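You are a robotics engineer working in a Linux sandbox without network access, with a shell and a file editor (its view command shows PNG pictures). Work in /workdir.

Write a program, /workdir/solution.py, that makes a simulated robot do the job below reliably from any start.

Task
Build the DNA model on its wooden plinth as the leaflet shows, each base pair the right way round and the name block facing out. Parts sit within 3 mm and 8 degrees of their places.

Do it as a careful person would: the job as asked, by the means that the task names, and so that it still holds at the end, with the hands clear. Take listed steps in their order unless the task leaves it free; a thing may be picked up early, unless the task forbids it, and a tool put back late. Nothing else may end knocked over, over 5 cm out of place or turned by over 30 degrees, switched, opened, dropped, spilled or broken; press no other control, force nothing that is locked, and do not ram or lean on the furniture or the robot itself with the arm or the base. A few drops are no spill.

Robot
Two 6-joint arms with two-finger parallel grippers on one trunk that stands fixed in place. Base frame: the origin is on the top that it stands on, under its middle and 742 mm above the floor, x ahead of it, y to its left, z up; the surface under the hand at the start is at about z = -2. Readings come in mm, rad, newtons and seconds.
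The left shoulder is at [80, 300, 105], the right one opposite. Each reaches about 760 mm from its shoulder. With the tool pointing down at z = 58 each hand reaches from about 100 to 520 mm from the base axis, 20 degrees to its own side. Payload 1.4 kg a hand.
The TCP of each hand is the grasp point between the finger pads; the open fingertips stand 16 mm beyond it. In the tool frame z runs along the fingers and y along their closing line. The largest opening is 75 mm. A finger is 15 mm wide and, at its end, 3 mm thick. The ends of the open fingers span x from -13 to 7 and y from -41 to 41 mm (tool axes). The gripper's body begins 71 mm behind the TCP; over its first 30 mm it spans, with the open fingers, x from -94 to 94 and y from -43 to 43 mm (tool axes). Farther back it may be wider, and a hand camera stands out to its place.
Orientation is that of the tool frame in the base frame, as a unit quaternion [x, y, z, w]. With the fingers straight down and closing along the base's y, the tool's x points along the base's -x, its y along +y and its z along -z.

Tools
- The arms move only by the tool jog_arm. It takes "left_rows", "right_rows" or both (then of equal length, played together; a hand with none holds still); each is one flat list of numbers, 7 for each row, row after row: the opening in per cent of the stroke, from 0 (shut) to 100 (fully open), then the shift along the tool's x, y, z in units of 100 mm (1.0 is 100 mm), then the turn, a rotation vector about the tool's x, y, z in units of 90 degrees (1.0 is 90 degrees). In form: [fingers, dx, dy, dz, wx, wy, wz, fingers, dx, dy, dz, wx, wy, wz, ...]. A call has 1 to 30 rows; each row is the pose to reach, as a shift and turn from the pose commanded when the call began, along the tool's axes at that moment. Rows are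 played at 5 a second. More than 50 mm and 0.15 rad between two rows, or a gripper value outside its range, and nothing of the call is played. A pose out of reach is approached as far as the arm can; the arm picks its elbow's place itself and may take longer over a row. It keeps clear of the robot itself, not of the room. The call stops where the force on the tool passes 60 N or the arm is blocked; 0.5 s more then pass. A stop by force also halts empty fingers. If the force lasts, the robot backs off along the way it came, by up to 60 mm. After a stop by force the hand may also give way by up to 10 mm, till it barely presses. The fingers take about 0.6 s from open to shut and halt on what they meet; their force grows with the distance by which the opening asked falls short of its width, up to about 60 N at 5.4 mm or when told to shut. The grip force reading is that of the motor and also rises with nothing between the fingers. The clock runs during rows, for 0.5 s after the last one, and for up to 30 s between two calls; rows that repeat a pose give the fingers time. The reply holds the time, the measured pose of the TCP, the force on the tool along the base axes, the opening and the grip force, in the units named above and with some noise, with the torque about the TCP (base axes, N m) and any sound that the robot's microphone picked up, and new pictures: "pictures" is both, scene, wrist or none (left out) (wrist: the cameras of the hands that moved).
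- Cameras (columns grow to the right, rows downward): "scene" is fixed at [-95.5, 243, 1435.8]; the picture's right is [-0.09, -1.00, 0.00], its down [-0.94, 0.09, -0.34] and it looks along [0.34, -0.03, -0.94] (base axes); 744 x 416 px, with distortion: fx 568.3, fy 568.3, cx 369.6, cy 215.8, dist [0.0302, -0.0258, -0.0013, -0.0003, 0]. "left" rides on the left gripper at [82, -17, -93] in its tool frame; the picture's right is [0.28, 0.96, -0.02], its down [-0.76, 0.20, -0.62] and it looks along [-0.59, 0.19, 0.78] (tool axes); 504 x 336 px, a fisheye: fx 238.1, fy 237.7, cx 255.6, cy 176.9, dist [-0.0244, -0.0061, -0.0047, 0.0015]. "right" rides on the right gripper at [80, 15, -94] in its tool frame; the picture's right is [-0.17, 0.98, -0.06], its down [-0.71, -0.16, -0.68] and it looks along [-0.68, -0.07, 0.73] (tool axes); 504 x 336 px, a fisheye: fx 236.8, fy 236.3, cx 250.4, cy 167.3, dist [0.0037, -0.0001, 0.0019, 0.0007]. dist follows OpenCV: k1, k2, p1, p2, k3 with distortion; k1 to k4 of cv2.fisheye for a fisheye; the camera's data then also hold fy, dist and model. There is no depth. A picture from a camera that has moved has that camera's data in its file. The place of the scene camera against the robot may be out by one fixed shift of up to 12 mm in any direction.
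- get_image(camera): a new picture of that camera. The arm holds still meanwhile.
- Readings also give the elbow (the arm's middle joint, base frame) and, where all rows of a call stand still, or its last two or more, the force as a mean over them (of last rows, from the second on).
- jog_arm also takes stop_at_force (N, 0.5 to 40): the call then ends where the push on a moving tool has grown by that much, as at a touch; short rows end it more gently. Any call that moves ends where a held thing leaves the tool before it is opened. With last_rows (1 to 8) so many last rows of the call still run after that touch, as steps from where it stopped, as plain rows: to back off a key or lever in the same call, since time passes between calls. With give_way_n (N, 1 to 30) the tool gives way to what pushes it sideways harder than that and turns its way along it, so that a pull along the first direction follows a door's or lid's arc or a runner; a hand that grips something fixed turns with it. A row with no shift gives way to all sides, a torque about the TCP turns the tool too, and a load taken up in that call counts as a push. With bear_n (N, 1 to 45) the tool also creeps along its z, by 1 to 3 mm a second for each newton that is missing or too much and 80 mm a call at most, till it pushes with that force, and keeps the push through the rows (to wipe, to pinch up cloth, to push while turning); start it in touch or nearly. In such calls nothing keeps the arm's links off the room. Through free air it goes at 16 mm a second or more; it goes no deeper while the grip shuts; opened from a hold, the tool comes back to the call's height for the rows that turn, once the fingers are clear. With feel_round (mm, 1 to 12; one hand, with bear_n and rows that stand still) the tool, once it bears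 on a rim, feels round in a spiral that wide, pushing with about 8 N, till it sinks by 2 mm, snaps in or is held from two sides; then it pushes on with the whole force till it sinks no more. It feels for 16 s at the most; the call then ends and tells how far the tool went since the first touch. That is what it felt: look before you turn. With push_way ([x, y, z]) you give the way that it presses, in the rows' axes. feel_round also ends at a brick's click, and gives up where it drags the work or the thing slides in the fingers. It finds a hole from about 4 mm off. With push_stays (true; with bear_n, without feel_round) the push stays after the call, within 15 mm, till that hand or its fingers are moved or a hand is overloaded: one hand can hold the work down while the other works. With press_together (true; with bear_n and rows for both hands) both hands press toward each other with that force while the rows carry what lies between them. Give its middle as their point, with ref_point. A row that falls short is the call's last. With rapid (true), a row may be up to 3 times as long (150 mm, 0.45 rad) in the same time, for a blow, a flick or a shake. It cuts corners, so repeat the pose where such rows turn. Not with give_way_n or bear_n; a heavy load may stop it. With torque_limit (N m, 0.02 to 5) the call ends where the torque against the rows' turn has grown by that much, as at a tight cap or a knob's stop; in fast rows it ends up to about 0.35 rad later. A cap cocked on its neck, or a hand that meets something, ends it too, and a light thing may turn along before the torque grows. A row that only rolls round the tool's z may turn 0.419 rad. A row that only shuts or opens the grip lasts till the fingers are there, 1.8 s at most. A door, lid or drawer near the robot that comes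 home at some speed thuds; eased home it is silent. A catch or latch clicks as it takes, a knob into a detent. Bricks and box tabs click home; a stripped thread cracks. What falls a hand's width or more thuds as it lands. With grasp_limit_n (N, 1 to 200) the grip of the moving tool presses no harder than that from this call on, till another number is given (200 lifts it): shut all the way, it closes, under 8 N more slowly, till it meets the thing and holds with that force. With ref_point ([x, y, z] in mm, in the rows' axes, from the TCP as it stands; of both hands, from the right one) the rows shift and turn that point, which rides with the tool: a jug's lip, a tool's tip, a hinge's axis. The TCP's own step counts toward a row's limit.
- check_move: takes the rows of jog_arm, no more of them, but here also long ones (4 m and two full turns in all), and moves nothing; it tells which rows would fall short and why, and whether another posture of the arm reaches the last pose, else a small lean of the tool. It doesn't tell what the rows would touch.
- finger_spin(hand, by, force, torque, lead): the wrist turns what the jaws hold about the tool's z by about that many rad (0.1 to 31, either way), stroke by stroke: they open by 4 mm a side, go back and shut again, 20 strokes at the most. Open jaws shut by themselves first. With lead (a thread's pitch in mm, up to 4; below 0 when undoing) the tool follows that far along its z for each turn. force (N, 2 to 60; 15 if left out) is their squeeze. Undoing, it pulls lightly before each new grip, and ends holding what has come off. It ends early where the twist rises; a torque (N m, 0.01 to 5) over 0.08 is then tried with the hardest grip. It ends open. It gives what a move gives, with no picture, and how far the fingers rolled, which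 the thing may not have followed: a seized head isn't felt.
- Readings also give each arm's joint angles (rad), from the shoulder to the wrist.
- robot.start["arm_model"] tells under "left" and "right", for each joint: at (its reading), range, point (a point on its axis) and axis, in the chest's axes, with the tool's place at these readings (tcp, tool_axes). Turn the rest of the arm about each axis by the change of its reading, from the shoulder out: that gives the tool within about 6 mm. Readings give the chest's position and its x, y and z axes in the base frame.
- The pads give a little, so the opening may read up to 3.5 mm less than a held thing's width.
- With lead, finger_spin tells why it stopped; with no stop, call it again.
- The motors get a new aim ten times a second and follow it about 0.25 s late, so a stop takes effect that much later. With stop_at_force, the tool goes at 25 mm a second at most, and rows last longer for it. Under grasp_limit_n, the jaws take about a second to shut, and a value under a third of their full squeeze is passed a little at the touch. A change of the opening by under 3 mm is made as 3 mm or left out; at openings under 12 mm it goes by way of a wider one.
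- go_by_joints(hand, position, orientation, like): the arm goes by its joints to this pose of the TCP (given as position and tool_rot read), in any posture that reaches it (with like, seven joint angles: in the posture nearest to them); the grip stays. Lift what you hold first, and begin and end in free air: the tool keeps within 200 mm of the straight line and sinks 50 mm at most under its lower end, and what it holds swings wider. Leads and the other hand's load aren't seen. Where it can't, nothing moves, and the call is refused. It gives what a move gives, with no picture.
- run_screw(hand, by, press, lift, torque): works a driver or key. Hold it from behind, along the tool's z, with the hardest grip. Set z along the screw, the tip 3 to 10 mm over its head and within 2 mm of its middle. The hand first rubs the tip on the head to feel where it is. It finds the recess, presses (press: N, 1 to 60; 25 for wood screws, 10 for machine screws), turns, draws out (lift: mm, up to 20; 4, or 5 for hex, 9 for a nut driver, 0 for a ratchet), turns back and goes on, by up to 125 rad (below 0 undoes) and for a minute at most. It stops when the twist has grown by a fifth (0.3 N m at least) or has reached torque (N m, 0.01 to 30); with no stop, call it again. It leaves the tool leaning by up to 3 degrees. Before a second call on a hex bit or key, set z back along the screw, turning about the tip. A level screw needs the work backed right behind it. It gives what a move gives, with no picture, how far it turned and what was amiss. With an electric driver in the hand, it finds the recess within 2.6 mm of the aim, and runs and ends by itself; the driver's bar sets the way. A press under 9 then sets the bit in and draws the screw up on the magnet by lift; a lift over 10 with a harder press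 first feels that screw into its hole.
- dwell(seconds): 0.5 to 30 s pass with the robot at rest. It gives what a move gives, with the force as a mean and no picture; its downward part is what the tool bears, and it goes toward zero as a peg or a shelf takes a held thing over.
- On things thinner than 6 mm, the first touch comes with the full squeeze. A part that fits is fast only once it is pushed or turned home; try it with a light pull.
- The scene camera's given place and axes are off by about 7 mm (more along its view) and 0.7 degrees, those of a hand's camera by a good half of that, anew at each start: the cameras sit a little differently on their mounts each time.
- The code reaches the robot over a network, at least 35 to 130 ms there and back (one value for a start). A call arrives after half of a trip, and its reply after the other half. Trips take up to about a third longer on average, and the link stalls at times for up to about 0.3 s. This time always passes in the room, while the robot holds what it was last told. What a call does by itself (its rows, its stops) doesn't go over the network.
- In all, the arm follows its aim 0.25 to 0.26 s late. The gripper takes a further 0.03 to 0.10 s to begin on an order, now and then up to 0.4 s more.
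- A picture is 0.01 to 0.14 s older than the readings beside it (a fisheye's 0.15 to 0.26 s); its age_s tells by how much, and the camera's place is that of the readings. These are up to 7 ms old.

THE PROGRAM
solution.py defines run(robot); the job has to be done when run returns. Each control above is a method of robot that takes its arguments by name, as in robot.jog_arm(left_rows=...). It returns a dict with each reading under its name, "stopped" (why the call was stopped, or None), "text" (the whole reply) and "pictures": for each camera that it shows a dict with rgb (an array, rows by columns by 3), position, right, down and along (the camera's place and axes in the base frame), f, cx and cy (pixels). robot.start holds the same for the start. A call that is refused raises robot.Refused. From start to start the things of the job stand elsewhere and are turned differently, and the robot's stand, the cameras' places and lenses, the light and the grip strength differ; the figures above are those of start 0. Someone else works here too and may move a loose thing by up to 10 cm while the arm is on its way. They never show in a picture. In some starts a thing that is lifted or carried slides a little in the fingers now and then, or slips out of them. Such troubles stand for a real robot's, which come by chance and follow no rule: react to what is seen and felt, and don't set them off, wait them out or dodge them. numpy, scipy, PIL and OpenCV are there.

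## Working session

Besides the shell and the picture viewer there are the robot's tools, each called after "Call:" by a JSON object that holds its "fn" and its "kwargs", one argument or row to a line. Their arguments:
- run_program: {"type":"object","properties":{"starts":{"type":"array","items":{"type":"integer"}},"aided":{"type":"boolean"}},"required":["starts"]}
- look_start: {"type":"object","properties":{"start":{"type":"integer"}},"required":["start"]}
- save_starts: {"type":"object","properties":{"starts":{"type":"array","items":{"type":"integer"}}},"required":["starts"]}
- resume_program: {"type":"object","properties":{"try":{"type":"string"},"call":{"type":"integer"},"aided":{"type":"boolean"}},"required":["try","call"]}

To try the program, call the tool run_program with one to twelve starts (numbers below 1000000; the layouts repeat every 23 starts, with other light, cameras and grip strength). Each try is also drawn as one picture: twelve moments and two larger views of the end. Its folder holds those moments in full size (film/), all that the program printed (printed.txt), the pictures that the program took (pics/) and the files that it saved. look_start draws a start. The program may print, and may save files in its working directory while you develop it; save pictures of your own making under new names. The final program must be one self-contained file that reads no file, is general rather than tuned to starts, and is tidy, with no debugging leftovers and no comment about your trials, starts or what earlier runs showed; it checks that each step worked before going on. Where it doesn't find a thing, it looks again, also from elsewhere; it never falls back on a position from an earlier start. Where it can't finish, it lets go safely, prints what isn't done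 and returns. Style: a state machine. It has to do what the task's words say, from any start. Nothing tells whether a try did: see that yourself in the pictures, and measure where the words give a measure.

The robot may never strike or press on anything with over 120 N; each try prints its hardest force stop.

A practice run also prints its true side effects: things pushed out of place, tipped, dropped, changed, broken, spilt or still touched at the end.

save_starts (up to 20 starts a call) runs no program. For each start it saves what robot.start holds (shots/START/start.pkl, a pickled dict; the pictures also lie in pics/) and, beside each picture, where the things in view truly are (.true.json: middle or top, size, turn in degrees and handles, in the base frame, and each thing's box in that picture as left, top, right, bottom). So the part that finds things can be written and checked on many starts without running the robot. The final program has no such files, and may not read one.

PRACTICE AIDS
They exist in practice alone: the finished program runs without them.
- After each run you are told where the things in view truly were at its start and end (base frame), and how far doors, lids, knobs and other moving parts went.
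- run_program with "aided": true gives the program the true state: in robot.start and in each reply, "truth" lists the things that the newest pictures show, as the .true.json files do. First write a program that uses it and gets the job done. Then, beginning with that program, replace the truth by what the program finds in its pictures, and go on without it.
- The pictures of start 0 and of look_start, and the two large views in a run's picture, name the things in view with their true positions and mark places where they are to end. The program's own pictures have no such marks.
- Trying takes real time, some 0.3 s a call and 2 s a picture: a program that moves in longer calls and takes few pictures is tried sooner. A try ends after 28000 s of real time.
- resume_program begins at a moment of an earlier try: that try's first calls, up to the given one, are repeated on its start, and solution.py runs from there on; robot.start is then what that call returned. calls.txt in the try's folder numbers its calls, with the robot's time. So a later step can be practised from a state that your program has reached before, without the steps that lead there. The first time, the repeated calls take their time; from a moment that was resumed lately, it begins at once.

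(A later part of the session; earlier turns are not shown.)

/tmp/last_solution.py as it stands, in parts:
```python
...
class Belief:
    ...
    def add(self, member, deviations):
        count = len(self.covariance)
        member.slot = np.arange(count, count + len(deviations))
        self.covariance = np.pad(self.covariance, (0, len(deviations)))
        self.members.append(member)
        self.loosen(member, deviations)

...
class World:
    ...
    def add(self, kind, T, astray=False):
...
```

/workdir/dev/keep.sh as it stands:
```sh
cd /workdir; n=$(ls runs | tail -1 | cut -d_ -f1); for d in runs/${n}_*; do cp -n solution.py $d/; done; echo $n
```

Call:
{"fn": "run_program", "kwargs": {
  "starts": [360,361,362,363,364,365,366,367,368,369,370,371]
}}

```text
start 360: the program ran to its end; ended at 796 s after 365 calls; force stops 0; side effects: none; picture: runs/061_start360/film.png
truly, at the start (base frame, mm): model plinth middle [244.0, 171.0, 16.0], turned -86.0 degrees; name block middle [386.0, -198.0, 0.0], turned 15.0 degrees; backbone rung middle [96.0, 444.0, 3.0], turned 3.0 degrees; green and red base pair middle [233.0, 23.0, -6.0], turned -169.0 degrees; backbone rung middle [279.0, 381.0, 3.0], turned -23.0 degrees; green and red base pair middle [248.0, -158.0, -6.0], turned 27.0 degrees; backbone rung middle [402.0, 666.0, 3.0], turned -122.0 degrees; yellow and blue base pair middle [366.0, -124.0, -6.0], turned -175.0 degrees; backbone rung middle [183.0, 588.0, 3.0], turned 119.0 degrees; yellow and blue base pair middle [381.0, 34.0, -6.0], turned -16.0 degrees; backbone rung middle [389.0, 145.0, 3.0], turned -61.0 degrees; yellow and blue base pair middle [332.0, 3.0, -6.0], turned 175.0 degrees; backbone rung middle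 [411.0, 337.0, 3.0], turned -114.0 degrees; green and red base pair middle [148.0, -46.0, -6.0], turned -3.0 degrees; backbone rung middle [516.0, 434.0, 3.0], turned 17.0 degrees; green and red base pair middle [376.0, -37.0, -6.0], turned 10.0 degrees
truly, at the end (base frame, mm): model plinth middle [244.0, 171.0, 16.0], turned -86.0 degrees; name block middle [194.0, 167.0, 20.0], turned -86.0 degrees; backbone rung middle [244.0, 171.0, 101.0], turned -179.0 degrees; green and red base pair middle [244.0, 171.0, 48.0], turned -106.0 degrees; backbone rung middle [244.0, 171.0, 65.0], turned -70.0 degrees; green and red base pair middle [244.0, 172.0, 174.0], turned 147.0 degrees; backbone rung middle [244.0, 172.0, 172.0], turned 146.0 degrees; yellow and blue base pair middle [244.0, 171.0, 102.0], turned 1.0 degrees; backbone rung middle [244.0, 171.0, 119.0], turned 37.0 degrees; yellow and blue base pair middle [244.0, 171.0, 84.0], turned -34.0 degrees; backbone rung middle [244.0, 171.0, 47.0], turned -106.0 degrees; yellow and blue base pair middle [244.0, 171.0, 120.0], turned -143.0 degrees; backbone rung middle [244.0, 171.0, 83.0], turned 146.0 degrees; green and red base pair middle [244.0, 172.0, 156.0], turned 111.0 degrees; backbone rung middle [244.0, 172.0, 154.0], turned -69.0 degrees; green and red base pair middle [244.0, 172.0, 138.0], turned -106.0 degrees
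The leaflet's strand is ATGGCTAAC.
The model is built.

start 361: the program ran to its end; ended at 902 s after 420 calls; force stops 0; side effects: none; picture: runs/061_start361/film.png
truly, at the start (base frame, mm): model plinth middle [276.0, 209.0, 26.0], turned -99.0 degrees; name block middle [427.0, -181.0, 9.0], turned 111.0 degrees; backbone rung middle [319.0, 330.0, 12.0], turned -4.0 degrees; green and red base pair middle [170.0, -103.0, 3.0], turned 126.0 degrees; backbone rung middle [324.0, 440.0, 12.0], turned -22.0 degrees; green and red base pair middle [392.0, -28.0, 3.0], turned 167.0 degrees; backbone rung middle [304.0, 560.0, 12.0], turned -77.0 degrees; yellow and blue base pair middle [259.0, 101.0, 3.0], turned -10.0 degrees; backbone rung middle [280.0, 691.0, 12.0], turned 139.0 degrees; yellow and blue base pair middle [309.0, -58.0, 3.0], turned 175.0 degrees; backbone rung middle [502.0, 329.0, 12.0], turned -45.0 degrees; yellow and blue base pair middle [277.0, 36.0, 3.0], turned 176.0 degrees; backbone rung middle [497.0, 424.0, 12.0], turned -15.0 degrees; green and red base pair middle [428.0, 69.0, 3.0], turned 180.0 degrees; backbone rung middle [549.0, 570.0, 12.0], turned 61.0 degrees; green and red base pair middle [392.0, 25.0, 3.0], turned -2.0 degrees
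truly, at the end (base frame, mm): model plinth middle [276.0, 209.0, 26.0], turned -99.0 degrees; name block middle [220.0, 218.0, 31.0], turned -99.0 degrees; backbone rung middle [276.0, 209.0, 61.0], turned -119.0 degrees; green and red base pair middle [275.0, 209.0, 182.0], turned 96.0 degrees; backbone rung middle [276.0, 208.0, 81.0], turned -83.0 degrees; green and red base pair middle [276.0, 208.0, 162.0], turned -120.0 degrees; backbone rung middle [276.0, 209.0, 121.0], turned 168.0 degrees; yellow and blue base pair middle [276.0, 208.0, 102.0], turned -47.0 degrees; backbone rung middle [275.0, 209.0, 180.0], turned 96.0 degrees; yellow and blue base pair middle [275.0, 209.0, 222.0], turned -12.0 degrees; backbone rung middle [276.0, 208.0, 101.0], turned -47.0 degrees; yellow and blue base pair middle [276.0, 208.0, 122.0], turned -12.0 degrees; backbone rung middle [276.0, 208.0, 141.0], turned 24.0 degrees; green and red base pair middle [276.0, 208.0, 82.0], turned 97.0 degrees; backbone rung middle [275.0, 209.0, 200.0], turned -47.0 degrees; green and red base pair middle [275.0, 208.0, 202.0], turned 133.0 degrees
The leaflet's strand is ATGGCTAAC.
Setback: the arm was stopped: stopped in row 15 (left hand): the held thing left the tool; the commanded pose is now the measured one
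The model is built.

start 362: the program ran to its end; ended at 894 s after 409 calls; force stops 0; side effects: none; picture: runs/061_start362/film.png
truly, at the start (base frame, mm): model plinth middle [256.0, 236.0, 20.0], turned -62.0 degrees; name block middle [419.0, -92.0, 3.0], turned 6.0 degrees; backbone rung middle [188.0, 342.0, 7.0], turned 3.0 degrees; green and red base pair middle [312.0, 2.0, -2.0], turned -177.0 degrees; backbone rung middle [176.0, 451.0, 7.0], turned 14.0 degrees; green and red base pair middle [94.0, 121.0, -2.0], turned 42.0 degrees; backbone rung middle [168.0, 538.0, 7.0], turned 12.0 degrees; yellow and blue base pair middle [400.0, -41.0, -2.0], turned -172.0 degrees; backbone rung middle [74.0, 667.0, 7.0], turned 168.0 degrees; yellow and blue base pair middle [398.0, 120.0, -2.0], turned 8.0 degrees; backbone rung middle [378.0, 314.0, 7.0], turned 116.0 degrees; yellow and blue base pair middle [357.0, 50.0, -2.0], turned 177.0 degrees; backbone rung middle [446.0, 443.0, 7.0], turned -178.0 degrees; green and red base pair middle [274.0, -140.0, -2.0], turned 0.0 degrees; backbone rung middle [387.0, 524.0, 7.0], turned 14.0 degrees; green and red base pair middle [255.0, 87.0, -2.0], turned -15.0 degrees
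truly, at the end (base frame, mm): model plinth middle [256.0, 236.0, 20.0], turned -62.0 degrees; name block middle [209.0, 210.0, 25.0], turned -61.0 degrees; backbone rung middle [257.0, 236.0, 54.0], turned -82.0 degrees; green and red base pair middle [257.0, 236.0, 150.0], turned -81.0 degrees; backbone rung middle [257.0, 236.0, 111.0], turned -153.0 degrees; green and red base pair middle [257.0, 236.0, 74.0], turned 134.0 degrees; backbone rung middle [257.0, 236.0, 92.0], turned 170.0 degrees; yellow and blue base pair middle [256.0, 236.0, 207.0], turned 27.0 degrees; backbone rung middle [257.0, 236.0, 168.0], turned 135.0 degrees; yellow and blue base pair middle [256.0, 236.0, 93.0], turned -10.0 degrees; backbone rung middle [257.0, 236.0, 73.0], turned 134.0 degrees; yellow and blue base pair middle [257.0, 236.0, 131.0], turned -117.0 degrees; backbone rung middle [257.0, 236.0, 130.0], turned -117.0 degrees; green and red base pair middle [256.0, 236.0, 188.0], turned 171.0 degrees; backbone rung middle [257.0, 236.0, 149.0], turned -81.0 degrees; green and red base pair middle [257.0, 236.0, 55.0], turned -82.0 degrees
The leaflet's strand is ATGGCTAAC.
Setback: the arm was stopped: stopped in row 7 (left hand): the held thing left the tool; the commanded pose is now the measured one
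The model is built.

start 363: the program ran to its end; ended at 831 s after 381 calls; force stops 0; side effects: none; picture: runs/061_start363/film.png
truly, at the start (base frame, mm): model plinth middle [328.0, -108.0, 20.0], turned -88.0 degrees; name block middle [464.0, -427.0, 3.0], turned 27.0 degrees; backbone rung middle [184.0, 10.0, 6.0], turned -70.0 degrees; green and red base pair middle [176.0, -277.0, -2.0], turned 9.0 degrees; backbone rung middle [474.0, -60.0, 6.0], turned 155.0 degrees; green and red base pair middle [172.0, -216.0, -2.0], turned 2.0 degrees; backbone rung middle [321.0, 13.0, 6.0], turned 172.0 degrees; yellow and blue base pair middle [501.0, -353.0, -2.0], turned -172.0 degrees; backbone rung middle [333.0, 365.0, 6.0], turned -84.0 degrees; yellow and blue base pair middle [439.0, -217.0, -2.0], turned -126.0 degrees; backbone rung middle [462.0, 43.0, 6.0], turned -3.0 degrees; yellow and blue base pair middle [237.0, -399.0, -2.0], turned -180.0 degrees; backbone rung middle [368.0, 162.0, 6.0], turned 31.0 degrees; green and red base pair middle [295.0, -235.0, -2.0], turned 174.0 degrees; backbone rung middle [187.0, 204.0, 6.0], turned 178.0 degrees; green and red base pair middle [402.0, -390.0, -2.0], turned 3.0 degrees
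truly, at the end (base frame, mm): model plinth middle [328.0, -108.0, 20.0], turned -88.0 degrees; name block middle [274.0, -111.0, 25.0], turned -88.0 degrees; backbone rung middle [328.0, -108.0, 72.0], turned -72.0 degrees; green and red base pair middle [328.0, -109.0, 187.0], turned 145.0 degrees; backbone rung middle [328.0, -108.0, 91.0], turned 144.0 degrees; green and red base pair middle [328.0, -108.0, 74.0], turned 108.0 degrees; backbone rung middle [328.0, -108.0, 53.0], turned 72.0 degrees; yellow and blue base pair middle [328.0, -109.0, 206.0], turned 1.0 degrees; backbone rung middle [328.0, -109.0, 186.0], turned 145.0 degrees; yellow and blue base pair middle [328.0, -108.0, 93.0], turned -36.0 degrees; backbone rung middle [328.0, -108.0, 110.0], turned 0.0 degrees; yellow and blue base pair middle [328.0, -109.0, 130.0], turned -144.0 degrees; backbone rung middle [328.0, -108.0, 129.0], turned 36.0 degrees; green and red base pair middle [328.0, -108.0, 55.0], turned -108.0 degrees; backbone rung middle [328.0, -109.0, 148.0], turned 73.0 degrees; green and red base pair middle [328.0, -108.0, 168.0], turned 109.0 degrees
The leaflet's strand is ATGGCTAAC.
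The model is built.

start 364: the program ran to its end; ended at 1244 s after 529 calls; force stops 0; side effects: none; picture: runs/061_start364/film.png
truly, at the start (base frame, mm): model plinth middle [275.0, 252.0, 22.0], turned -85.0 degrees; name block middle [254.0, -143.0, 4.0], turned 19.0 degrees; backbone rung middle [232.0, 366.0, 8.0], turned 3.0 degrees; green and red base pair middle [238.0, 81.0, -1.0], turned 14.0 degrees; backbone rung middle [213.0, 461.0, 8.0], turned 17.0 degrees; green and red base pair middle [244.0, 12.0, -1.0], turned -178.0 degrees; backbone rung middle [43.0, 487.0, 8.0], turned 12.0 degrees; yellow and blue base pair middle [268.0, 138.0, -1.0], turned -7.0 degrees; backbone rung middle [213.0, 603.0, 8.0], turned 179.0 degrees; yellow and blue base pair middle [288.0, -83.0, -1.0], turned -179.0 degrees; backbone rung middle [414.0, 340.0, 8.0], turned 12.0 degrees; yellow and blue base pair middle [141.0, -26.0, -1.0], turned -148.0 degrees; backbone rung middle [403.0, 455.0, 8.0], turned 14.0 degrees; green and red base pair middle [377.0, -28.0, -1.0], turned -17.0 degrees; backbone rung middle [387.0, 535.0, 8.0], turned -13.0 degrees; green and red base pair middle [399.0, 113.0, -1.0], turned 1.0 degrees
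truly, at the end (base frame, mm): model plinth middle [210.0, 237.0, 22.0], turned -85.0 degrees; name block middle [155.0, 232.0, 26.0], turned -85.0 degrees; backbone rung middle [211.0, 237.0, 56.0], turned -105.0 degrees; green and red base pair middle [211.0, 237.0, 76.0], turned 111.0 degrees; backbone rung middle [211.0, 236.0, 75.0], turned -69.0 degrees; green and red base pair middle [210.0, 236.0, 154.0], turned -105.0 degrees; backbone rung middle [210.0, 237.0, 172.0], turned -69.0 degrees; yellow and blue base pair middle [210.0, 236.0, 96.0], turned -33.0 degrees; backbone rung middle [210.0, 236.0, 153.0], turned 75.0 degrees; yellow and blue base pair middle [210.0, 237.0, 135.0], turned -141.0 degrees; backbone rung middle [211.0, 236.0, 95.0], turned -33.0 degrees; yellow and blue base pair middle [211.0, 236.0, 213.0], turned 3.0 degrees; backbone rung middle [210.0, 236.0, 114.0], turned 3.0 degrees; green and red base pair middle [211.0, 236.0, 193.0], turned 147.0 degrees; backbone rung middle [210.0, 236.0, 133.0], turned -141.0 degrees; green and red base pair middle [210.0, 236.0, 174.0], turned 111.0 degrees
The leaflet's strand is ATGGCTAAC.
Setback: the arm was stopped: stopped in row 6 (left hand): the held thing left the tool; the commanded pose is now the measured one
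Setback: the arm was stopped: stopped in row 10 (left hand): the held thing left the tool; the commanded pose is now the measured one
Setback: the cap is not where it was
The model is built.

start 365: the program ran to its end; ended at 827 s after 379 calls; force stops 0; side effects: none; picture: runs/061_start365/film.png
truly, at the start (base frame, mm): model plinth middle [308.0, -142.0, 18.0], turned -86.0 degrees; name block middle [394.0, -469.0, 2.0], turned -12.0 degrees; backbone rung middle [302.0, -13.0, 5.0], turned 14.0 degrees; green and red base pair middle [298.0, -324.0, -4.0], turned 7.0 degrees; backbone rung middle [285.0, 83.0, 5.0], turned 12.0 degrees; green and red base pair middle [315.0, -509.0, -4.0], turned 21.0 degrees; backbone rung middle [299.0, 183.0, 5.0], turned 27.0 degrees; yellow and blue base pair middle [296.0, -388.0, -4.0], turned -10.0 degrees; backbone rung middle [573.0, 187.0, 5.0], turned 119.0 degrees; yellow and blue base pair middle [290.0, -282.0, -4.0], turned 175.0 degrees; backbone rung middle [461.0, -95.0, 5.0], turned -51.0 degrees; yellow and blue base pair middle [252.0, -422.0, -4.0], turned 172.0 degrees; backbone rung middle [448.0, 9.0, 5.0], turned -171.0 degrees; green and red base pair middle [443.0, -441.0, -4.0], turned -12.0 degrees; backbone rung middle [402.0, 361.0, 5.0], turned 134.0 degrees; green and red base pair middle [415.0, -335.0, -4.0], turned 6.0 degrees
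truly, at the end (base frame, mm): model plinth middle [308.0, -142.0, 18.0], turned -86.0 degrees; name block middle [257.0, -145.0, 22.0], turned -86.0 degrees; backbone rung middle [308.0, -142.0, 49.0], turned 74.0 degrees; green and red base pair middle [309.0, -141.0, 139.0], turned -106.0 degrees; backbone rung middle [309.0, -141.0, 102.0], turned 2.0 degrees; green and red base pair middle [308.0, -142.0, 50.0], turned -107.0 degrees; backbone rung middle [309.0, -142.0, 156.0], turned -70.0 degrees; yellow and blue base pair middle [309.0, -141.0, 104.0], turned 2.0 degrees; backbone rung middle [309.0, -142.0, 174.0], turned 146.0 degrees; yellow and blue base pair middle [309.0, -142.0, 86.0], turned -35.0 degrees; backbone rung middle [308.0, -142.0, 67.0], turned -71.0 degrees; yellow and blue base pair middle [309.0, -143.0, 193.0], turned 2.0 degrees; backbone rung middle [309.0, -141.0, 120.0], turned -142.0 degrees; green and red base pair middle [309.0, -142.0, 175.0], turned 146.0 degrees; backbone rung middle [309.0, -142.0, 192.0], turned 2.0 degrees; green and red base pair middle [309.0, -142.0, 157.0], turned 110.0 degrees
The leaflet's strand is ATGGCTAAC.
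The model is built.

start 366: the program ran to its end; ended at 824 s after 380 calls; force stops 0; side effects: none; picture: runs/061_start366/film.png
truly, at the start (base frame, mm): model plinth middle [304.0, 191.0, 22.0], turned -96.0 degrees; name block middle [456.0, -157.0, 4.0], turned -23.0 degrees; backbone rung middle [189.0, 348.0, 8.0], turned -118.0 degrees; green and red base pair middle [146.0, 28.0, -2.0], turned -18.0 degrees; backbone rung middle [438.0, 718.0, 8.0], turned -166.0 degrees; green and red base pair middle [402.0, -57.0, -2.0], turned -164.0 degrees; backbone rung middle [354.0, 483.0, 8.0], turned 31.0 degrees; yellow and blue base pair middle [266.0, 55.0, -2.0], turned 5.0 degrees; backbone rung middle [152.0, 469.0, 8.0], turned -2.0 degrees; yellow and blue base pair middle [436.0, -92.0, -2.0], turned 13.0 degrees; backbone rung middle [414.0, 319.0, 8.0], turned -154.0 degrees; yellow and blue base pair middle [418.0, 7.0, -2.0], turned -8.0 degrees; backbone rung middle [464.0, 153.0, 8.0], turned 122.0 degrees; green and red base pair middle [408.0, 73.0, -2.0], turned -11.0 degrees; backbone rung middle [603.0, 443.0, 8.0], turned -69.0 degrees; green and red base pair middle [290.0, 0.0, -2.0], turned -177.0 degrees
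truly, at the end (base frame, mm): model plinth middle [304.0, 191.0, 22.0], turned -96.0 degrees; name block middle [248.0, 197.0, 27.0], turned -96.0 degrees; backbone rung middle [304.0, 191.0, 76.0], turned 101.0 degrees; green and red base pair middle [305.0, 192.0, 176.0], turned 100.0 degrees; backbone rung middle [305.0, 192.0, 194.0], turned 136.0 degrees; green and red base pair middle [305.0, 191.0, 156.0], turned -116.0 degrees; backbone rung middle [304.0, 191.0, 96.0], turned -44.0 degrees; yellow and blue base pair middle [304.0, 192.0, 97.0], turned -44.0 degrees; backbone rung middle [304.0, 192.0, 115.0], turned -8.0 degrees; yellow and blue base pair middle [304.0, 192.0, 216.0], turned -8.0 degrees; backbone rung middle [304.0, 191.0, 56.0], turned -116.0 degrees; yellow and blue base pair middle [305.0, 192.0, 137.0], turned -152.0 degrees; backbone rung middle [304.0, 192.0, 135.0], turned 28.0 degrees; green and red base pair middle [304.0, 191.0, 58.0], turned -116.0 degrees; backbone rung middle [305.0, 192.0, 175.0], turned -80.0 degrees; green and red base pair middle [304.0, 191.0, 77.0], turned 101.0 degrees
The leaflet's strand is ATGGCTAAC.
The model is built.

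start 367: the program ran to its end; ended at 805 s after 371 calls; force stops 0; side effects: none; picture: runs/061_start367/film.png
truly, at the start (base frame, mm): model plinth middle [370.0, 276.0, 25.0], turned -98.0 degrees; name block middle [349.0, -140.0, 9.0], turned -39.0 degrees; backbone rung middle [204.0, 327.0, 12.0], turned -9.0 degrees; green and red base pair middle [196.0, -43.0, 4.0], turned -34.0 degrees; backbone rung middle [214.0, 398.0, 12.0], turned -12.0 degrees; green and red base pair middle [242.0, -131.0, 4.0], turned 24.0 degrees; backbone rung middle [223.0, 549.0, 12.0], turned 133.0 degrees; yellow and blue base pair middle [344.0, -53.0, 4.0], turned 178.0 degrees; backbone rung middle [240.0, 700.0, 12.0], turned 17.0 degrees; yellow and blue base pair middle [469.0, 67.0, 4.0], turned 176.0 degrees; backbone rung middle [624.0, 489.0, 12.0], turned 64.0 degrees; yellow and blue base pair middle [202.0, 176.0, 4.0], turned -160.0 degrees; backbone rung middle [489.0, 441.0, 12.0], turned -8.0 degrees; green and red base pair middle [221.0, 91.0, 4.0], turned -143.0 degrees; backbone rung middle [433.0, 572.0, 12.0], turned 112.0 degrees; green and red base pair middle [416.0, 129.0, 4.0], turned 156.0 degrees
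truly, at the end (base frame, mm): model plinth middle [370.0, 276.0, 25.0], turned -98.0 degrees; name block middle [321.0, 282.0, 29.0], turned -98.0 degrees; backbone rung middle [370.0, 275.0, 55.0], turned -118.0 degrees; green and red base pair middle [370.0, 275.0, 161.0], turned 99.0 degrees; backbone rung middle [370.0, 275.0, 72.0], turned -81.0 degrees; green and red base pair middle [370.0, 276.0, 179.0], turned 135.0 degrees; backbone rung middle [370.0, 275.0, 90.0], turned 135.0 degrees; yellow and blue base pair middle [370.0, 275.0, 126.0], turned -154.0 degrees; backbone rung middle [370.0, 275.0, 142.0], turned -118.0 degrees; yellow and blue base pair middle [370.0, 275.0, 109.0], turned -9.0 degrees; backbone rung middle [369.0, 276.0, 195.0], turned -9.0 degrees; yellow and blue base pair middle [370.0, 275.0, 91.0], turned -45.0 degrees; backbone rung middle [370.0, 275.0, 107.0], turned -9.0 degrees; green and red base pair middle [370.0, 275.0, 74.0], turned 99.0 degrees; backbone rung middle [370.0, 275.0, 125.0], turned 26.0 degrees; green and red base pair middle [370.0, 276.0, 56.0], turned -118.0 degrees
The leaflet's strand is ATGGCTAAC.
The model is built.

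start 368: the program ran to its end; ended at 877 s after 394 calls; force stops 0; side effects: none; picture: runs/061_start368/film.png
truly, at the start (base frame, mm): model plinth middle [342.0, 211.0, 24.0], turned -99.0 degrees; name block middle [467.0, -135.0, 8.0], turned -24.0 degrees; backbone rung middle [166.0, 218.0, 11.0], turned -75.0 degrees; green and red base pair middle [170.0, -49.0, 2.0], turned 29.0 degrees; backbone rung middle [352.0, 415.0, 11.0], turned 11.0 degrees; green and red base pair middle [417.0, 96.0, 2.0], turned -2.0 degrees; backbone rung middle [277.0, 540.0, 11.0], turned 3.0 degrees; yellow and blue base pair middle [228.0, 83.0, 2.0], turned -29.0 degrees; backbone rung middle [173.0, 642.0, 11.0], turned -102.0 degrees; yellow and blue base pair middle [441.0, 5.0, 2.0], turned -162.0 degrees; backbone rung middle [489.0, 265.0, 11.0], turned 77.0 degrees; yellow and blue base pair middle [365.0, -98.0, 2.0], turned -179.0 degrees; backbone rung middle [488.0, 456.0, 11.0], turned 22.0 degrees; green and red base pair middle [215.0, 29.0, 2.0], turned -3.0 degrees; backbone rung middle [426.0, 663.0, 11.0], turned 69.0 degrees; green and red base pair middle [425.0, -50.0, 2.0], turned 2.0 degrees
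truly, at the end (base frame, mm): model plinth middle [342.0, 210.0, 24.0], turned -99.0 degrees; name block middle [290.0, 218.0, 29.0], turned -99.0 degrees; backbone rung middle [342.0, 210.0, 56.0], turned -119.0 degrees; green and red base pair middle [342.0, 210.0, 76.0], turned 97.0 degrees; backbone rung middle [342.0, 210.0, 93.0], turned -47.0 degrees; green and red base pair middle [342.0, 210.0, 57.0], turned -119.0 degrees; backbone rung middle [342.0, 210.0, 111.0], turned -11.0 degrees; yellow and blue base pair middle [342.0, 210.0, 94.0], turned -47.0 degrees; backbone rung middle [342.0, 210.0, 148.0], turned -118.0 degrees; yellow and blue base pair middle [342.0, 210.0, 131.0], turned -155.0 degrees; backbone rung middle [342.0, 210.0, 74.0], turned 97.0 degrees; yellow and blue base pair middle [342.0, 210.0, 204.0], turned -11.0 degrees; backbone rung middle [342.0, 210.0, 129.0], turned 25.0 degrees; green and red base pair middle [342.0, 210.0, 149.0], turned -118.0 degrees; backbone rung middle [342.0, 210.0, 166.0], turned -83.0 degrees; green and red base pair middle [342.0, 211.0, 186.0], turned 133.0 degrees
The leaflet's strand is ATGGCTAAC.
Setback: the G-C pair is not where it was
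The model is built.

start 369: the program ran to its end; ended at 924 s after 433 calls; force stops 0; side effects: none; picture: runs/061_start369/film.png
truly, at the start (base frame, mm): model plinth middle [246.0, 223.0, 28.0], turned -95.0 degrees; name block middle [363.0, -167.0, 10.0], turned 28.0 degrees; backbone rung middle [268.0, 335.0, 14.0], turned -18.0 degrees; green and red base pair middle [202.0, -33.0, 4.0], turned -11.0 degrees; backbone rung middle [226.0, 469.0, 14.0], turned 20.0 degrees; green and red base pair middle [239.0, -118.0, 4.0], turned -8.0 degrees; backbone rung middle [284.0, 550.0, 14.0], turned -17.0 degrees; yellow and blue base pair middle [194.0, 13.0, 4.0], turned -5.0 degrees; backbone rung middle [296.0, 704.0, 14.0], turned 178.0 degrees; yellow and blue base pair middle [359.0, 44.0, 4.0], turned 3.0 degrees; backbone rung middle [419.0, 191.0, 14.0], turned -100.0 degrees; yellow and blue base pair middle [181.0, 74.0, 4.0], turned 167.0 degrees; backbone rung middle [532.0, 606.0, 14.0], turned -155.0 degrees; green and red base pair middle [396.0, -82.0, 4.0], turned -4.0 degrees; backbone rung middle [467.0, 504.0, 14.0], turned 160.0 degrees; green and red base pair middle [406.0, 85.0, 4.0], turned -29.0 degrees
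truly, at the end (base frame, mm): model plinth middle [246.0, 223.0, 28.0], turned -95.0 degrees; name block middle [189.0, 228.0, 33.0], turned -95.0 degrees; backbone rung middle [246.0, 224.0, 83.0], turned -79.0 degrees; green and red base pair middle [247.0, 225.0, 164.0], turned -115.0 degrees; backbone rung middle [246.0, 224.0, 103.0], turned -43.0 degrees; green and red base pair middle [246.0, 224.0, 204.0], turned 136.0 degrees; backbone rung middle [246.0, 224.0, 123.0], turned -7.0 degrees; yellow and blue base pair middle [246.0, 224.0, 124.0], turned -7.0 degrees; backbone rung middle [246.0, 225.0, 163.0], turned 65.0 degrees; yellow and blue base pair middle [246.0, 224.0, 104.0], turned -44.0 degrees; backbone rung middle [246.0, 223.0, 63.0], turned -115.0 degrees; yellow and blue base pair middle [246.0, 224.0, 144.0], turned -151.0 degrees; backbone rung middle [246.0, 224.0, 203.0], turned 136.0 degrees; green and red base pair middle [246.0, 225.0, 184.0], turned 101.0 degrees; backbone rung middle [246.0, 224.0, 143.0], turned 29.0 degrees; green and red base pair middle [246.0, 223.0, 64.0], turned -115.0 degrees
The leaflet's strand is ATGGCTAAC.
Setback: the arm was stopped: stopped in row 30 (right hand): the held thing left the tool; the commanded pose is now the measured one
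Setback: the arm was stopped: a row fell short
The model is built.

start 370: the program ran to its end; ended at 802 s after 371 calls; force stops 0; side effects: none; picture: runs/061_start370/film.png
truly, at the start (base frame, mm): model plinth middle [298.0, -190.0, 19.0], turned -49.0 degrees; name block middle [578.0, -510.0, 3.0], turned 12.0 degrees; backbone rung middle [345.0, -34.0, 6.0], turned 23.0 degrees; green and red base pair middle [186.0, -452.0, -3.0], turned -25.0 degrees; backbone rung middle [329.0, 70.0, 6.0], turned -6.0 degrees; green and red base pair middle [331.0, -444.0, -3.0], turned 177.0 degrees; backbone rung middle [253.0, 162.0, 6.0], turned -1.0 degrees; yellow and blue base pair middle [451.0, -491.0, -3.0], turned 0.0 degrees; backbone rung middle [263.0, 328.0, 6.0], turned -67.0 degrees; yellow and blue base pair middle [487.0, -289.0, -3.0], turned -15.0 degrees; backbone rung middle [534.0, -210.0, 6.0], turned -94.0 degrees; yellow and blue base pair middle [331.0, -378.0, -3.0], turned -173.0 degrees; backbone rung middle [455.0, -46.0, 6.0], turned -92.0 degrees; green and red base pair middle [439.0, -413.0, -3.0], turned 10.0 degrees; backbone rung middle [587.0, 99.0, 6.0], turned -30.0 degrees; green and red base pair middle [483.0, -363.0, -3.0], turned -12.0 degrees
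truly, at the end (base frame, mm): model plinth middle [298.0, -190.0, 19.0], turned -49.0 degrees; name block middle [259.0, -224.0, 23.0], turned -49.0 degrees; backbone rung middle [298.0, -190.0, 50.0], turned -69.0 degrees; green and red base pair middle [299.0, -190.0, 142.0], turned -69.0 degrees; backbone rung middle [298.0, -190.0, 68.0], turned -33.0 degrees; green and red base pair middle [298.0, -189.0, 70.0], turned 147.0 degrees; backbone rung middle [299.0, -190.0, 140.0], turned -69.0 degrees; yellow and blue base pair middle [299.0, -191.0, 196.0], turned 38.0 degrees; backbone rung middle [299.0, -191.0, 194.0], turned -141.0 degrees; yellow and blue base pair middle [298.0, -190.0, 88.0], turned 3.0 degrees; backbone rung middle [299.0, -190.0, 104.0], turned -141.0 degrees; yellow and blue base pair middle [299.0, -190.0, 124.0], turned -105.0 degrees; backbone rung middle [298.0, -190.0, 86.0], turned -177.0 degrees; green and red base pair middle [299.0, -190.0, 160.0], turned 147.0 degrees; backbone rung middle [299.0, -190.0, 158.0], turned -33.0 degrees; green and red base pair middle [299.0, -191.0, 178.0], turned -177.0 degrees
The leaflet's strand is ATGGCTAAC.
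Setback: the name block is not where it was
The model is built.

start 371: the program ran to its end; ended at 867 s after 389 calls; force stops 0; side effects: none; picture: runs/061_start371/film.png
truly, at the start (base frame, mm): model plinth middle [358.0, -193.0, 17.0], turned -90.0 degrees; name block middle [619.0, -547.0, 1.0], turned 108.0 degrees; backbone rung middle [156.0, -76.0, 4.0], turned 74.0 degrees; green and red base pair middle [238.0, -350.0, -4.0], turned -165.0 degrees; backbone rung middle [424.0, 299.0, 4.0], turned -150.0 degrees; green and red base pair middle [449.0, -500.0, -4.0], turned -166.0 degrees; backbone rung middle [217.0, 68.0, 4.0], turned 180.0 degrees; yellow and blue base pair middle [295.0, -580.0, -4.0], turned -153.0 degrees; backbone rung middle [158.0, 192.0, 4.0], turned 62.0 degrees; yellow and blue base pair middle [460.0, -342.0, -4.0], turned 34.0 degrees; backbone rung middle [485.0, -216.0, 4.0], turned -70.0 degrees; yellow and blue base pair middle [472.0, -427.0, -4.0], turned -159.0 degrees; backbone rung middle [435.0, -44.0, 4.0], turned 67.0 degrees; green and red base pair middle [253.0, -401.0, -4.0], turned -3.0 degrees; backbone rung middle [563.0, 111.0, 4.0], turned 7.0 degrees; green and red base pair middle [373.0, -381.0, -4.0], turned -7.0 degrees
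truly, at the end (base frame, mm): model plinth middle [358.0, -193.0, 17.0], turned -90.0 degrees; name block middle [307.0, -193.0, 21.0], turned -90.0 degrees; backbone rung middle [358.0, -193.0, 84.0], turned -38.0 degrees; green and red base pair middle [359.0, -193.0, 49.0], turned -110.0 degrees; backbone rung middle [358.0, -193.0, 192.0], turned -1.0 degrees; green and red base pair middle [358.0, -193.0, 175.0], turned 141.0 degrees; backbone rung middle [358.0, -193.0, 102.0], turned 178.0 degrees; yellow and blue base pair middle [358.0, -193.0, 193.0], turned -1.0 degrees; backbone rung middle [358.0, -193.0, 138.0], turned 70.0 degrees; yellow and blue base pair middle [358.0, -193.0, 85.0], turned -38.0 degrees; backbone rung middle [358.0, -193.0, 48.0], turned -110.0 degrees; yellow and blue base pair middle [358.0, -193.0, 121.0], turned -146.0 degrees; backbone rung middle [358.0, -193.0, 66.0], turned 106.0 degrees; green and red base pair middle [358.0, -193.0, 157.0], turned 105.0 degrees; backbone rung middle [358.0, -193.0, 156.0], turned -75.0 degrees; green and red base pair middle [358.0, -193.0, 67.0], turned 106.0 degrees
The leaflet's strand is ATGGCTAAC.
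The model is built.
```

```bash
cd /workdir; sh dev/keep.sh; ls runs/061_start360 runs/061_start360/film; ls runs/061_start360/pics | tail -6; cat dev/judge.py | head -40
```

```text
061
runs/061_start360:
calls.txt
film
film.png
pics
printed.txt
solution.py

runs/061_start360/film:
00_0s.png
01_38s.png
02_76s.png
03_102s.png
04_143s.png
05_183s.png
06_256s.png
07_318s.png
08_443s.png
09_553s.png
10_723s.png
11_796s.png
405_left.json
405_left.png
409_right.json
409_right.png
413_left.json
413_left.png
# judge.py RUN[:call]...: true offsets of the built parts (aided logs)
import pickle,sys,numpy as np
for a in sys.argv[1:]:
    run,*c=a.split(':'); L=pickle.load(open(f'/workdir/runs/{run}/log.pkl','rb'))[:int(c[0]) if c else None]
    T=[x[2]['truth'] for x in L if isinstance(x[2],dict) and x[2].get('truth')]
    P=[x for t in T for x in t if x['name']=='model plinth'][-1]; s=P['size'][0]/140; got={}
    y=np.radians(P['yaw']); R=np.array([[np.cos(y),np.sin(y)],[-np.sin(y),np.cos(y)]])
    for t in T[-6:]:
        for x in t:
            d=R@np.subtract(x['centre'],P['centre'])[:2]; z=(x['foot_top_z'][0]-P['foot_top_z'][0])/s
            if z<10 or np.hypot(*d)>70: continue
            w=lambda a,p:round((a+p/2)%p-p/2)
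            if 'block' in x['name']: got[-1]=f"blk({d[0]:.0f},{d[1]+53*s:.0f},{w(x['yaw']-P['yaw'],360)})"; continue
            pair='pair' in x['name']; k=round((z-46.1-9.7*pair)/18.85)
            if not 0<=k<9: continue
            b='ATGGCTAAC'[k]; e=w(x['yaw']-P['yaw']+20-36*k-180*(b in 'TC'),360 if pair else 180)
            got[2*k+pair]=f"{'rp'[pair]}{k+1}({d[0]:.0f},{d[1]:.0f},{e}{',T%d'%x['tilt'] if x['tilt'] else ''})"+'WRONG'*(pair and ('green' in x['name'])!=(b in 'AT'))
    print(run,' '.join(got[k] for k in sorted(got)).replace('-0,','0,'))
```

View /workdir/runs/061_start364/film.png

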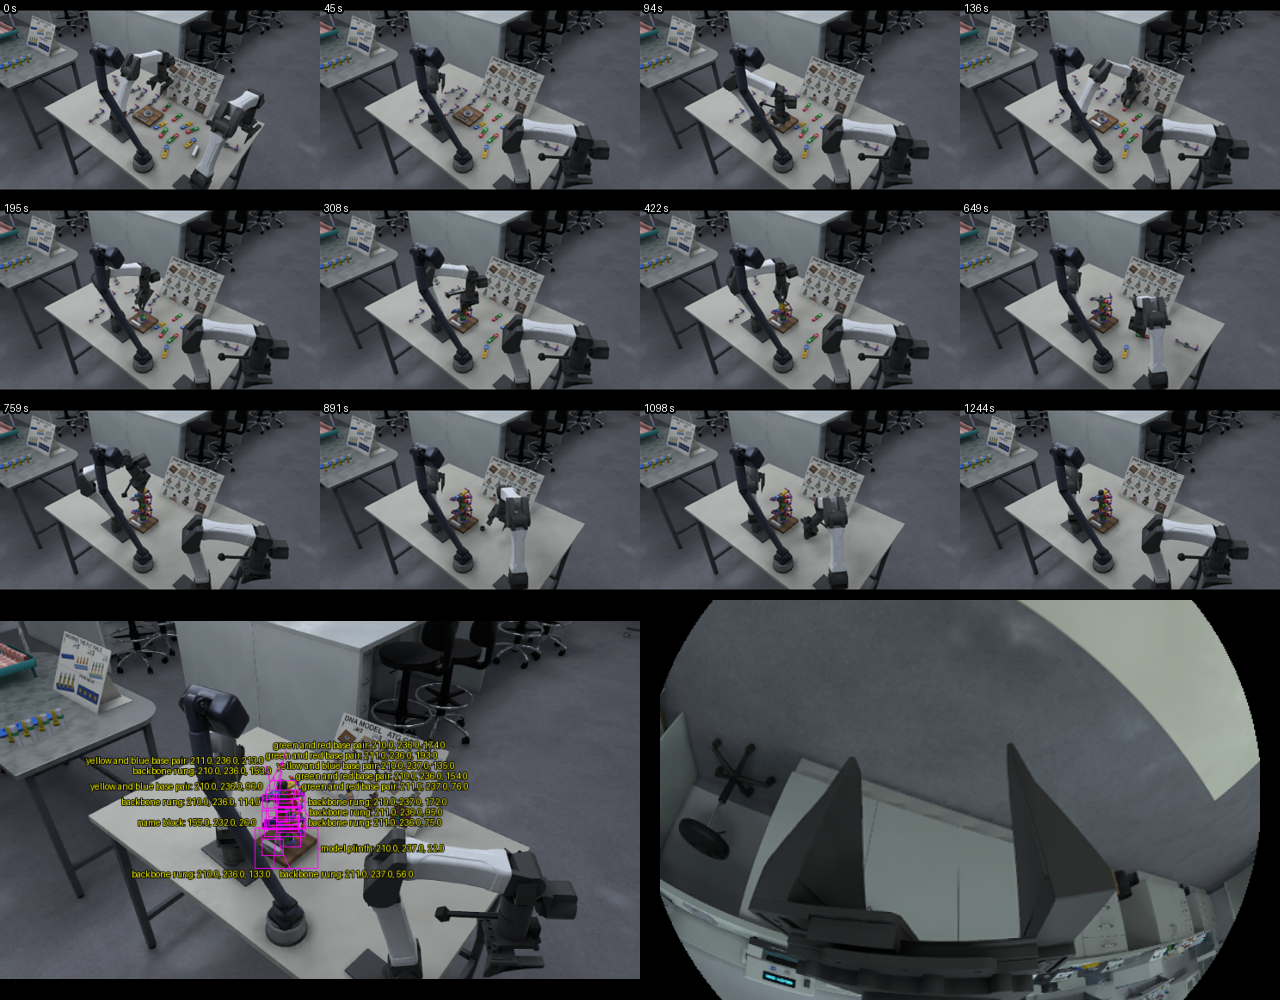

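```bash
cd /workdir; cat > dev/ends.py <<'E'
# ends.py RUNNO: last three hand pictures of each start of a run
import sys,glob,cv2,numpy as np
runs=sorted(glob.glob(f'/workdir/runs/{sys.argv[1]}_*'))
for h,part in enumerate((runs[:6],runs[6:])):
    cols=[]
    for r in part:
        ims=[cv2.imread(f)[:, 92:412] for f in sorted(glob.glob(r+'/pics/*.png'))[-3:]]
        im=np.vstack(ims).copy(); cv2.putText(im,r.split('start')[1],(2,18),0,.7,(0,255,255),2); cols.append(im)
    if cols: cv2.imwrite(f'/workdir/view/ends{h}.png',(255*(np.hstack(cols)/255)**.7).astype(np.uint8))
E
python dev/ends.py 061
cat > /tmp/chk.py <<'E'
import numpy as np
# (plinth x,y,yaw),(block x,y,yaw),[(kind,x,y,z,yaw)]
D={360:((244,171,-86),(194,167,-86),"r244,171,101,-179 a244,171,48,-106 r244,171,65,-70 a244,172,174,147 r244,172,172,146 g244,171,102,1 r244,171,119,37 g244,171,84,-34 r244,171,47,-106 g244,171,120,-143 r244,171,83,146 a244,172,156,111 r244,172,154,-69 a244,172,138,-106",47,17.9),
361:((276,209,-99),(220,218,-99),"r276,209,61,-119 a275,209,182,96 r276,208,81,-83 a276,208,162,-120 r276,209,121,168 g276,208,102,-47 r275,209,180,96 g275,209,222,-12 r276,208,101,-47 g276,208,122,-12 r276,208,141,24 a276,208,82,97 r275,209,200,-47 a275,208,202,133",61,20),
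362:((256,236,-62),(209,210,-61),"r257,236,54,-82 a257,236,150,-81 r257,236,111,-153 a257,236,74,134 r257,236,92,170 g256,236,207,27 r257,236,168,135 g256,236,93,-10 r257,236,73,134 g257,236,131,-117 r257,236,130,-117 a256,236,188,171 r257,236,149,-81 a257,236,55,-82",54,19),
363:((328,-108,-88),(274,-111,-88),"r328,-108,72,-72 a328,-109,187,145 r328,-108,91,144 a328,-108,74,108 r328,-108,53,72 g328,-109,206,1 r328,-109,186,145 g328,-108,93,-36 r328,-108,110,0 g328,-109,130,-144 r328,-108,129,36 a328,-108,55,-108 r328,-109,148,73 a328,-108,168,109",53,18.9),
364:((210,237,-85),(155,232,-85),"r211,237,56,-105 a211,237,76,111 r211,236,75,-69 a210,236,154,-105 r210,237,172,-69 g210,236,96,-33 r210,236,153,75 g210,237,135,-141 r211,236,95,-33 g211,236,213,3 r210,236,114,3 a211,236,193,147 r210,236,133,-141 a210,236,174,111",56,19.4),
365:((308,-142,-86),(257,-145,-86),"r308,-142,49,74 a309,-141,139,-106 r309,-141,102,2 a308,-142,50,-107 r309,-142,156,-70 g309,-141,104,2 r309,-142,174,146 g309,-142,86,-35 r308,-142,67,-71 g309,-143,193,2 r309,-141,120,-142 a309,-142,175,146 r309,-142,192,2 a309,-142,157,110",49,17.9),
366:((304,191,-96),(248,197,-96),"r304,191,76,101 a305,192,176,100 r305,192,194,136 a305,191,156,-116 r304,191,96,-44 g304,192,97,-44 r304,192,115,-8 g304,192,216,-8 r304,191,56,-116 g305,192,137,-152 r304,192,135,28 a304,191,58,-116 r305,192,175,-80 a304,191,77,101",56,19.8),
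367:((370,276,-98),(321,282,-98),"r370,275,55,-118 a370,275,161,99 r370,275,72,-81 a370,276,179,135 r370,275,90,135 g370,275,126,-154 r370,275,142,-118 g370,275,109,-9 r369,276,195,-9 g370,275,91,-45 r370,275,107,-9 a370,275,74,99 r370,275,125,26 a370,276,56,-118",55,17.5),
368:((342,210,-99),(290,218,-99),"r342,210,56,-119 a342,210,76,97 r342,210,93,-47 a342,210,57,-119 r342,210,111,-11 g342,210,94,-47 r342,210,148,-118 g342,210,131,-155 r342,210,74,97 g342,210,204,-11 r342,210,129,25 a342,210,149,-118 r342,210,166,-83 a342,211,186,133",56,18.4),
369:((246,223,-95),(189,228,-95),"r246,224,83,-79 a247,225,164,-115 r246,224,103,-43 a246,224,204,136 r246,224,123,-7 g246,224,124,-7 r246,225,163,65 g246,224,104,-44 r246,223,63,-115 g246,224,144,-151 r246,224,203,136 a246,225,184,101 r246,224,143,29 a246,223,64,-115",63,20),
370:((298,-190,-49),(259,-224,-49),"r298,-190,50,-69 a299,-190,142,-69 r298,-190,68,-33 a298,-189,70,147 r299,-190,140,-69 g299,-191,196,38 r299,-191,194,-141 g298,-190,88,3 r299,-190,104,-141 g299,-190,124,-105 r298,-190,86,-177 a299,-190,160,147 r299,-190,158,-33 a299,-191,178,-177",50,18),
371:((358,-193,-90),(307,-193,-90),"r358,-193,84,-38 a359,-193,49,-110 r358,-193,192,-1 a358,-193,175,141 r358,-193,102,178 g358,-193,193,-1 r358,-193,138,70 g358,-193,85,-38 r358,-193,48,-110 g358,-193,121,-146 r358,-193,66,106 a358,-193,157,105 r358,-193,156,-75 a358,-193,67,106",48,18)}
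w=lambda a,p:(a+p/2)%p-p/2
for s,(P,B,t,z0,p) in D.items():
    mm=deg=0; bad=[]; ks=set()
    for x in t.split():
        k,(a,b,z,y)=x[0],map(int,x[1:].split(',')); n=round((z-z0-(k!='r'))/p); c='ATGGCTAAC'[n]
        if k!='r':
            ks.add(n+1)
            if (k=='a')!=(c in 'AT'): bad.append(n)
        mm=max(mm,np.linalg.norm([a-P[0],b-P[1],z-z0-n*p-1.3*(k!='r')])); deg=max(deg,abs(w(y-P[2]+20-36*n-180*(c in 'TC'),180 if k=='r' else 360)))
    print(s,'max %.1f mm %d deg'%(mm,deg),'block yaw',B[2]-P[2],'wrong',bad,'pairs unlisted',sorted(set(range(1,10))-ks))
E
python /tmp/chk.py
```

```text
360 max 1.1 mm 1 deg block yaw 0 wrong [] pairs unlisted [2, 9]
361 max 1.4 mm 1 deg block yaw 0 wrong [] pairs unlisted [1, 5]
362 max 1.0 mm 1 deg block yaw 1 wrong [] pairs unlisted [4, 7]
363 max 1.2 mm 1 deg block yaw 0 wrong [] pairs unlisted [4, 6]
364 max 1.5 mm 0 deg block yaw 0 wrong [] pairs unlisted [1, 4]
365 max 1.6 mm 1 deg block yaw 0 wrong [] pairs unlisted [2, 5]
366 max 1.5 mm 1 deg block yaw 0 wrong [] pairs unlisted [4, 8]
367 max 1.1 mm 1 deg block yaw 0 wrong [] pairs unlisted [6, 9]
368 max 1.0 mm 1 deg block yaw 0 wrong [] pairs unlisted [4, 7]
369 max 2.3 mm 1 deg block yaw 0 wrong [] pairs unlisted [2, 9]
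370 max 1.6 mm 1 deg block yaw 0 wrong [] pairs unlisted [1, 4]
371 max 1.0 mm 1 deg block yaw 0 wrong [] pairs unlisted [4, 6]
```

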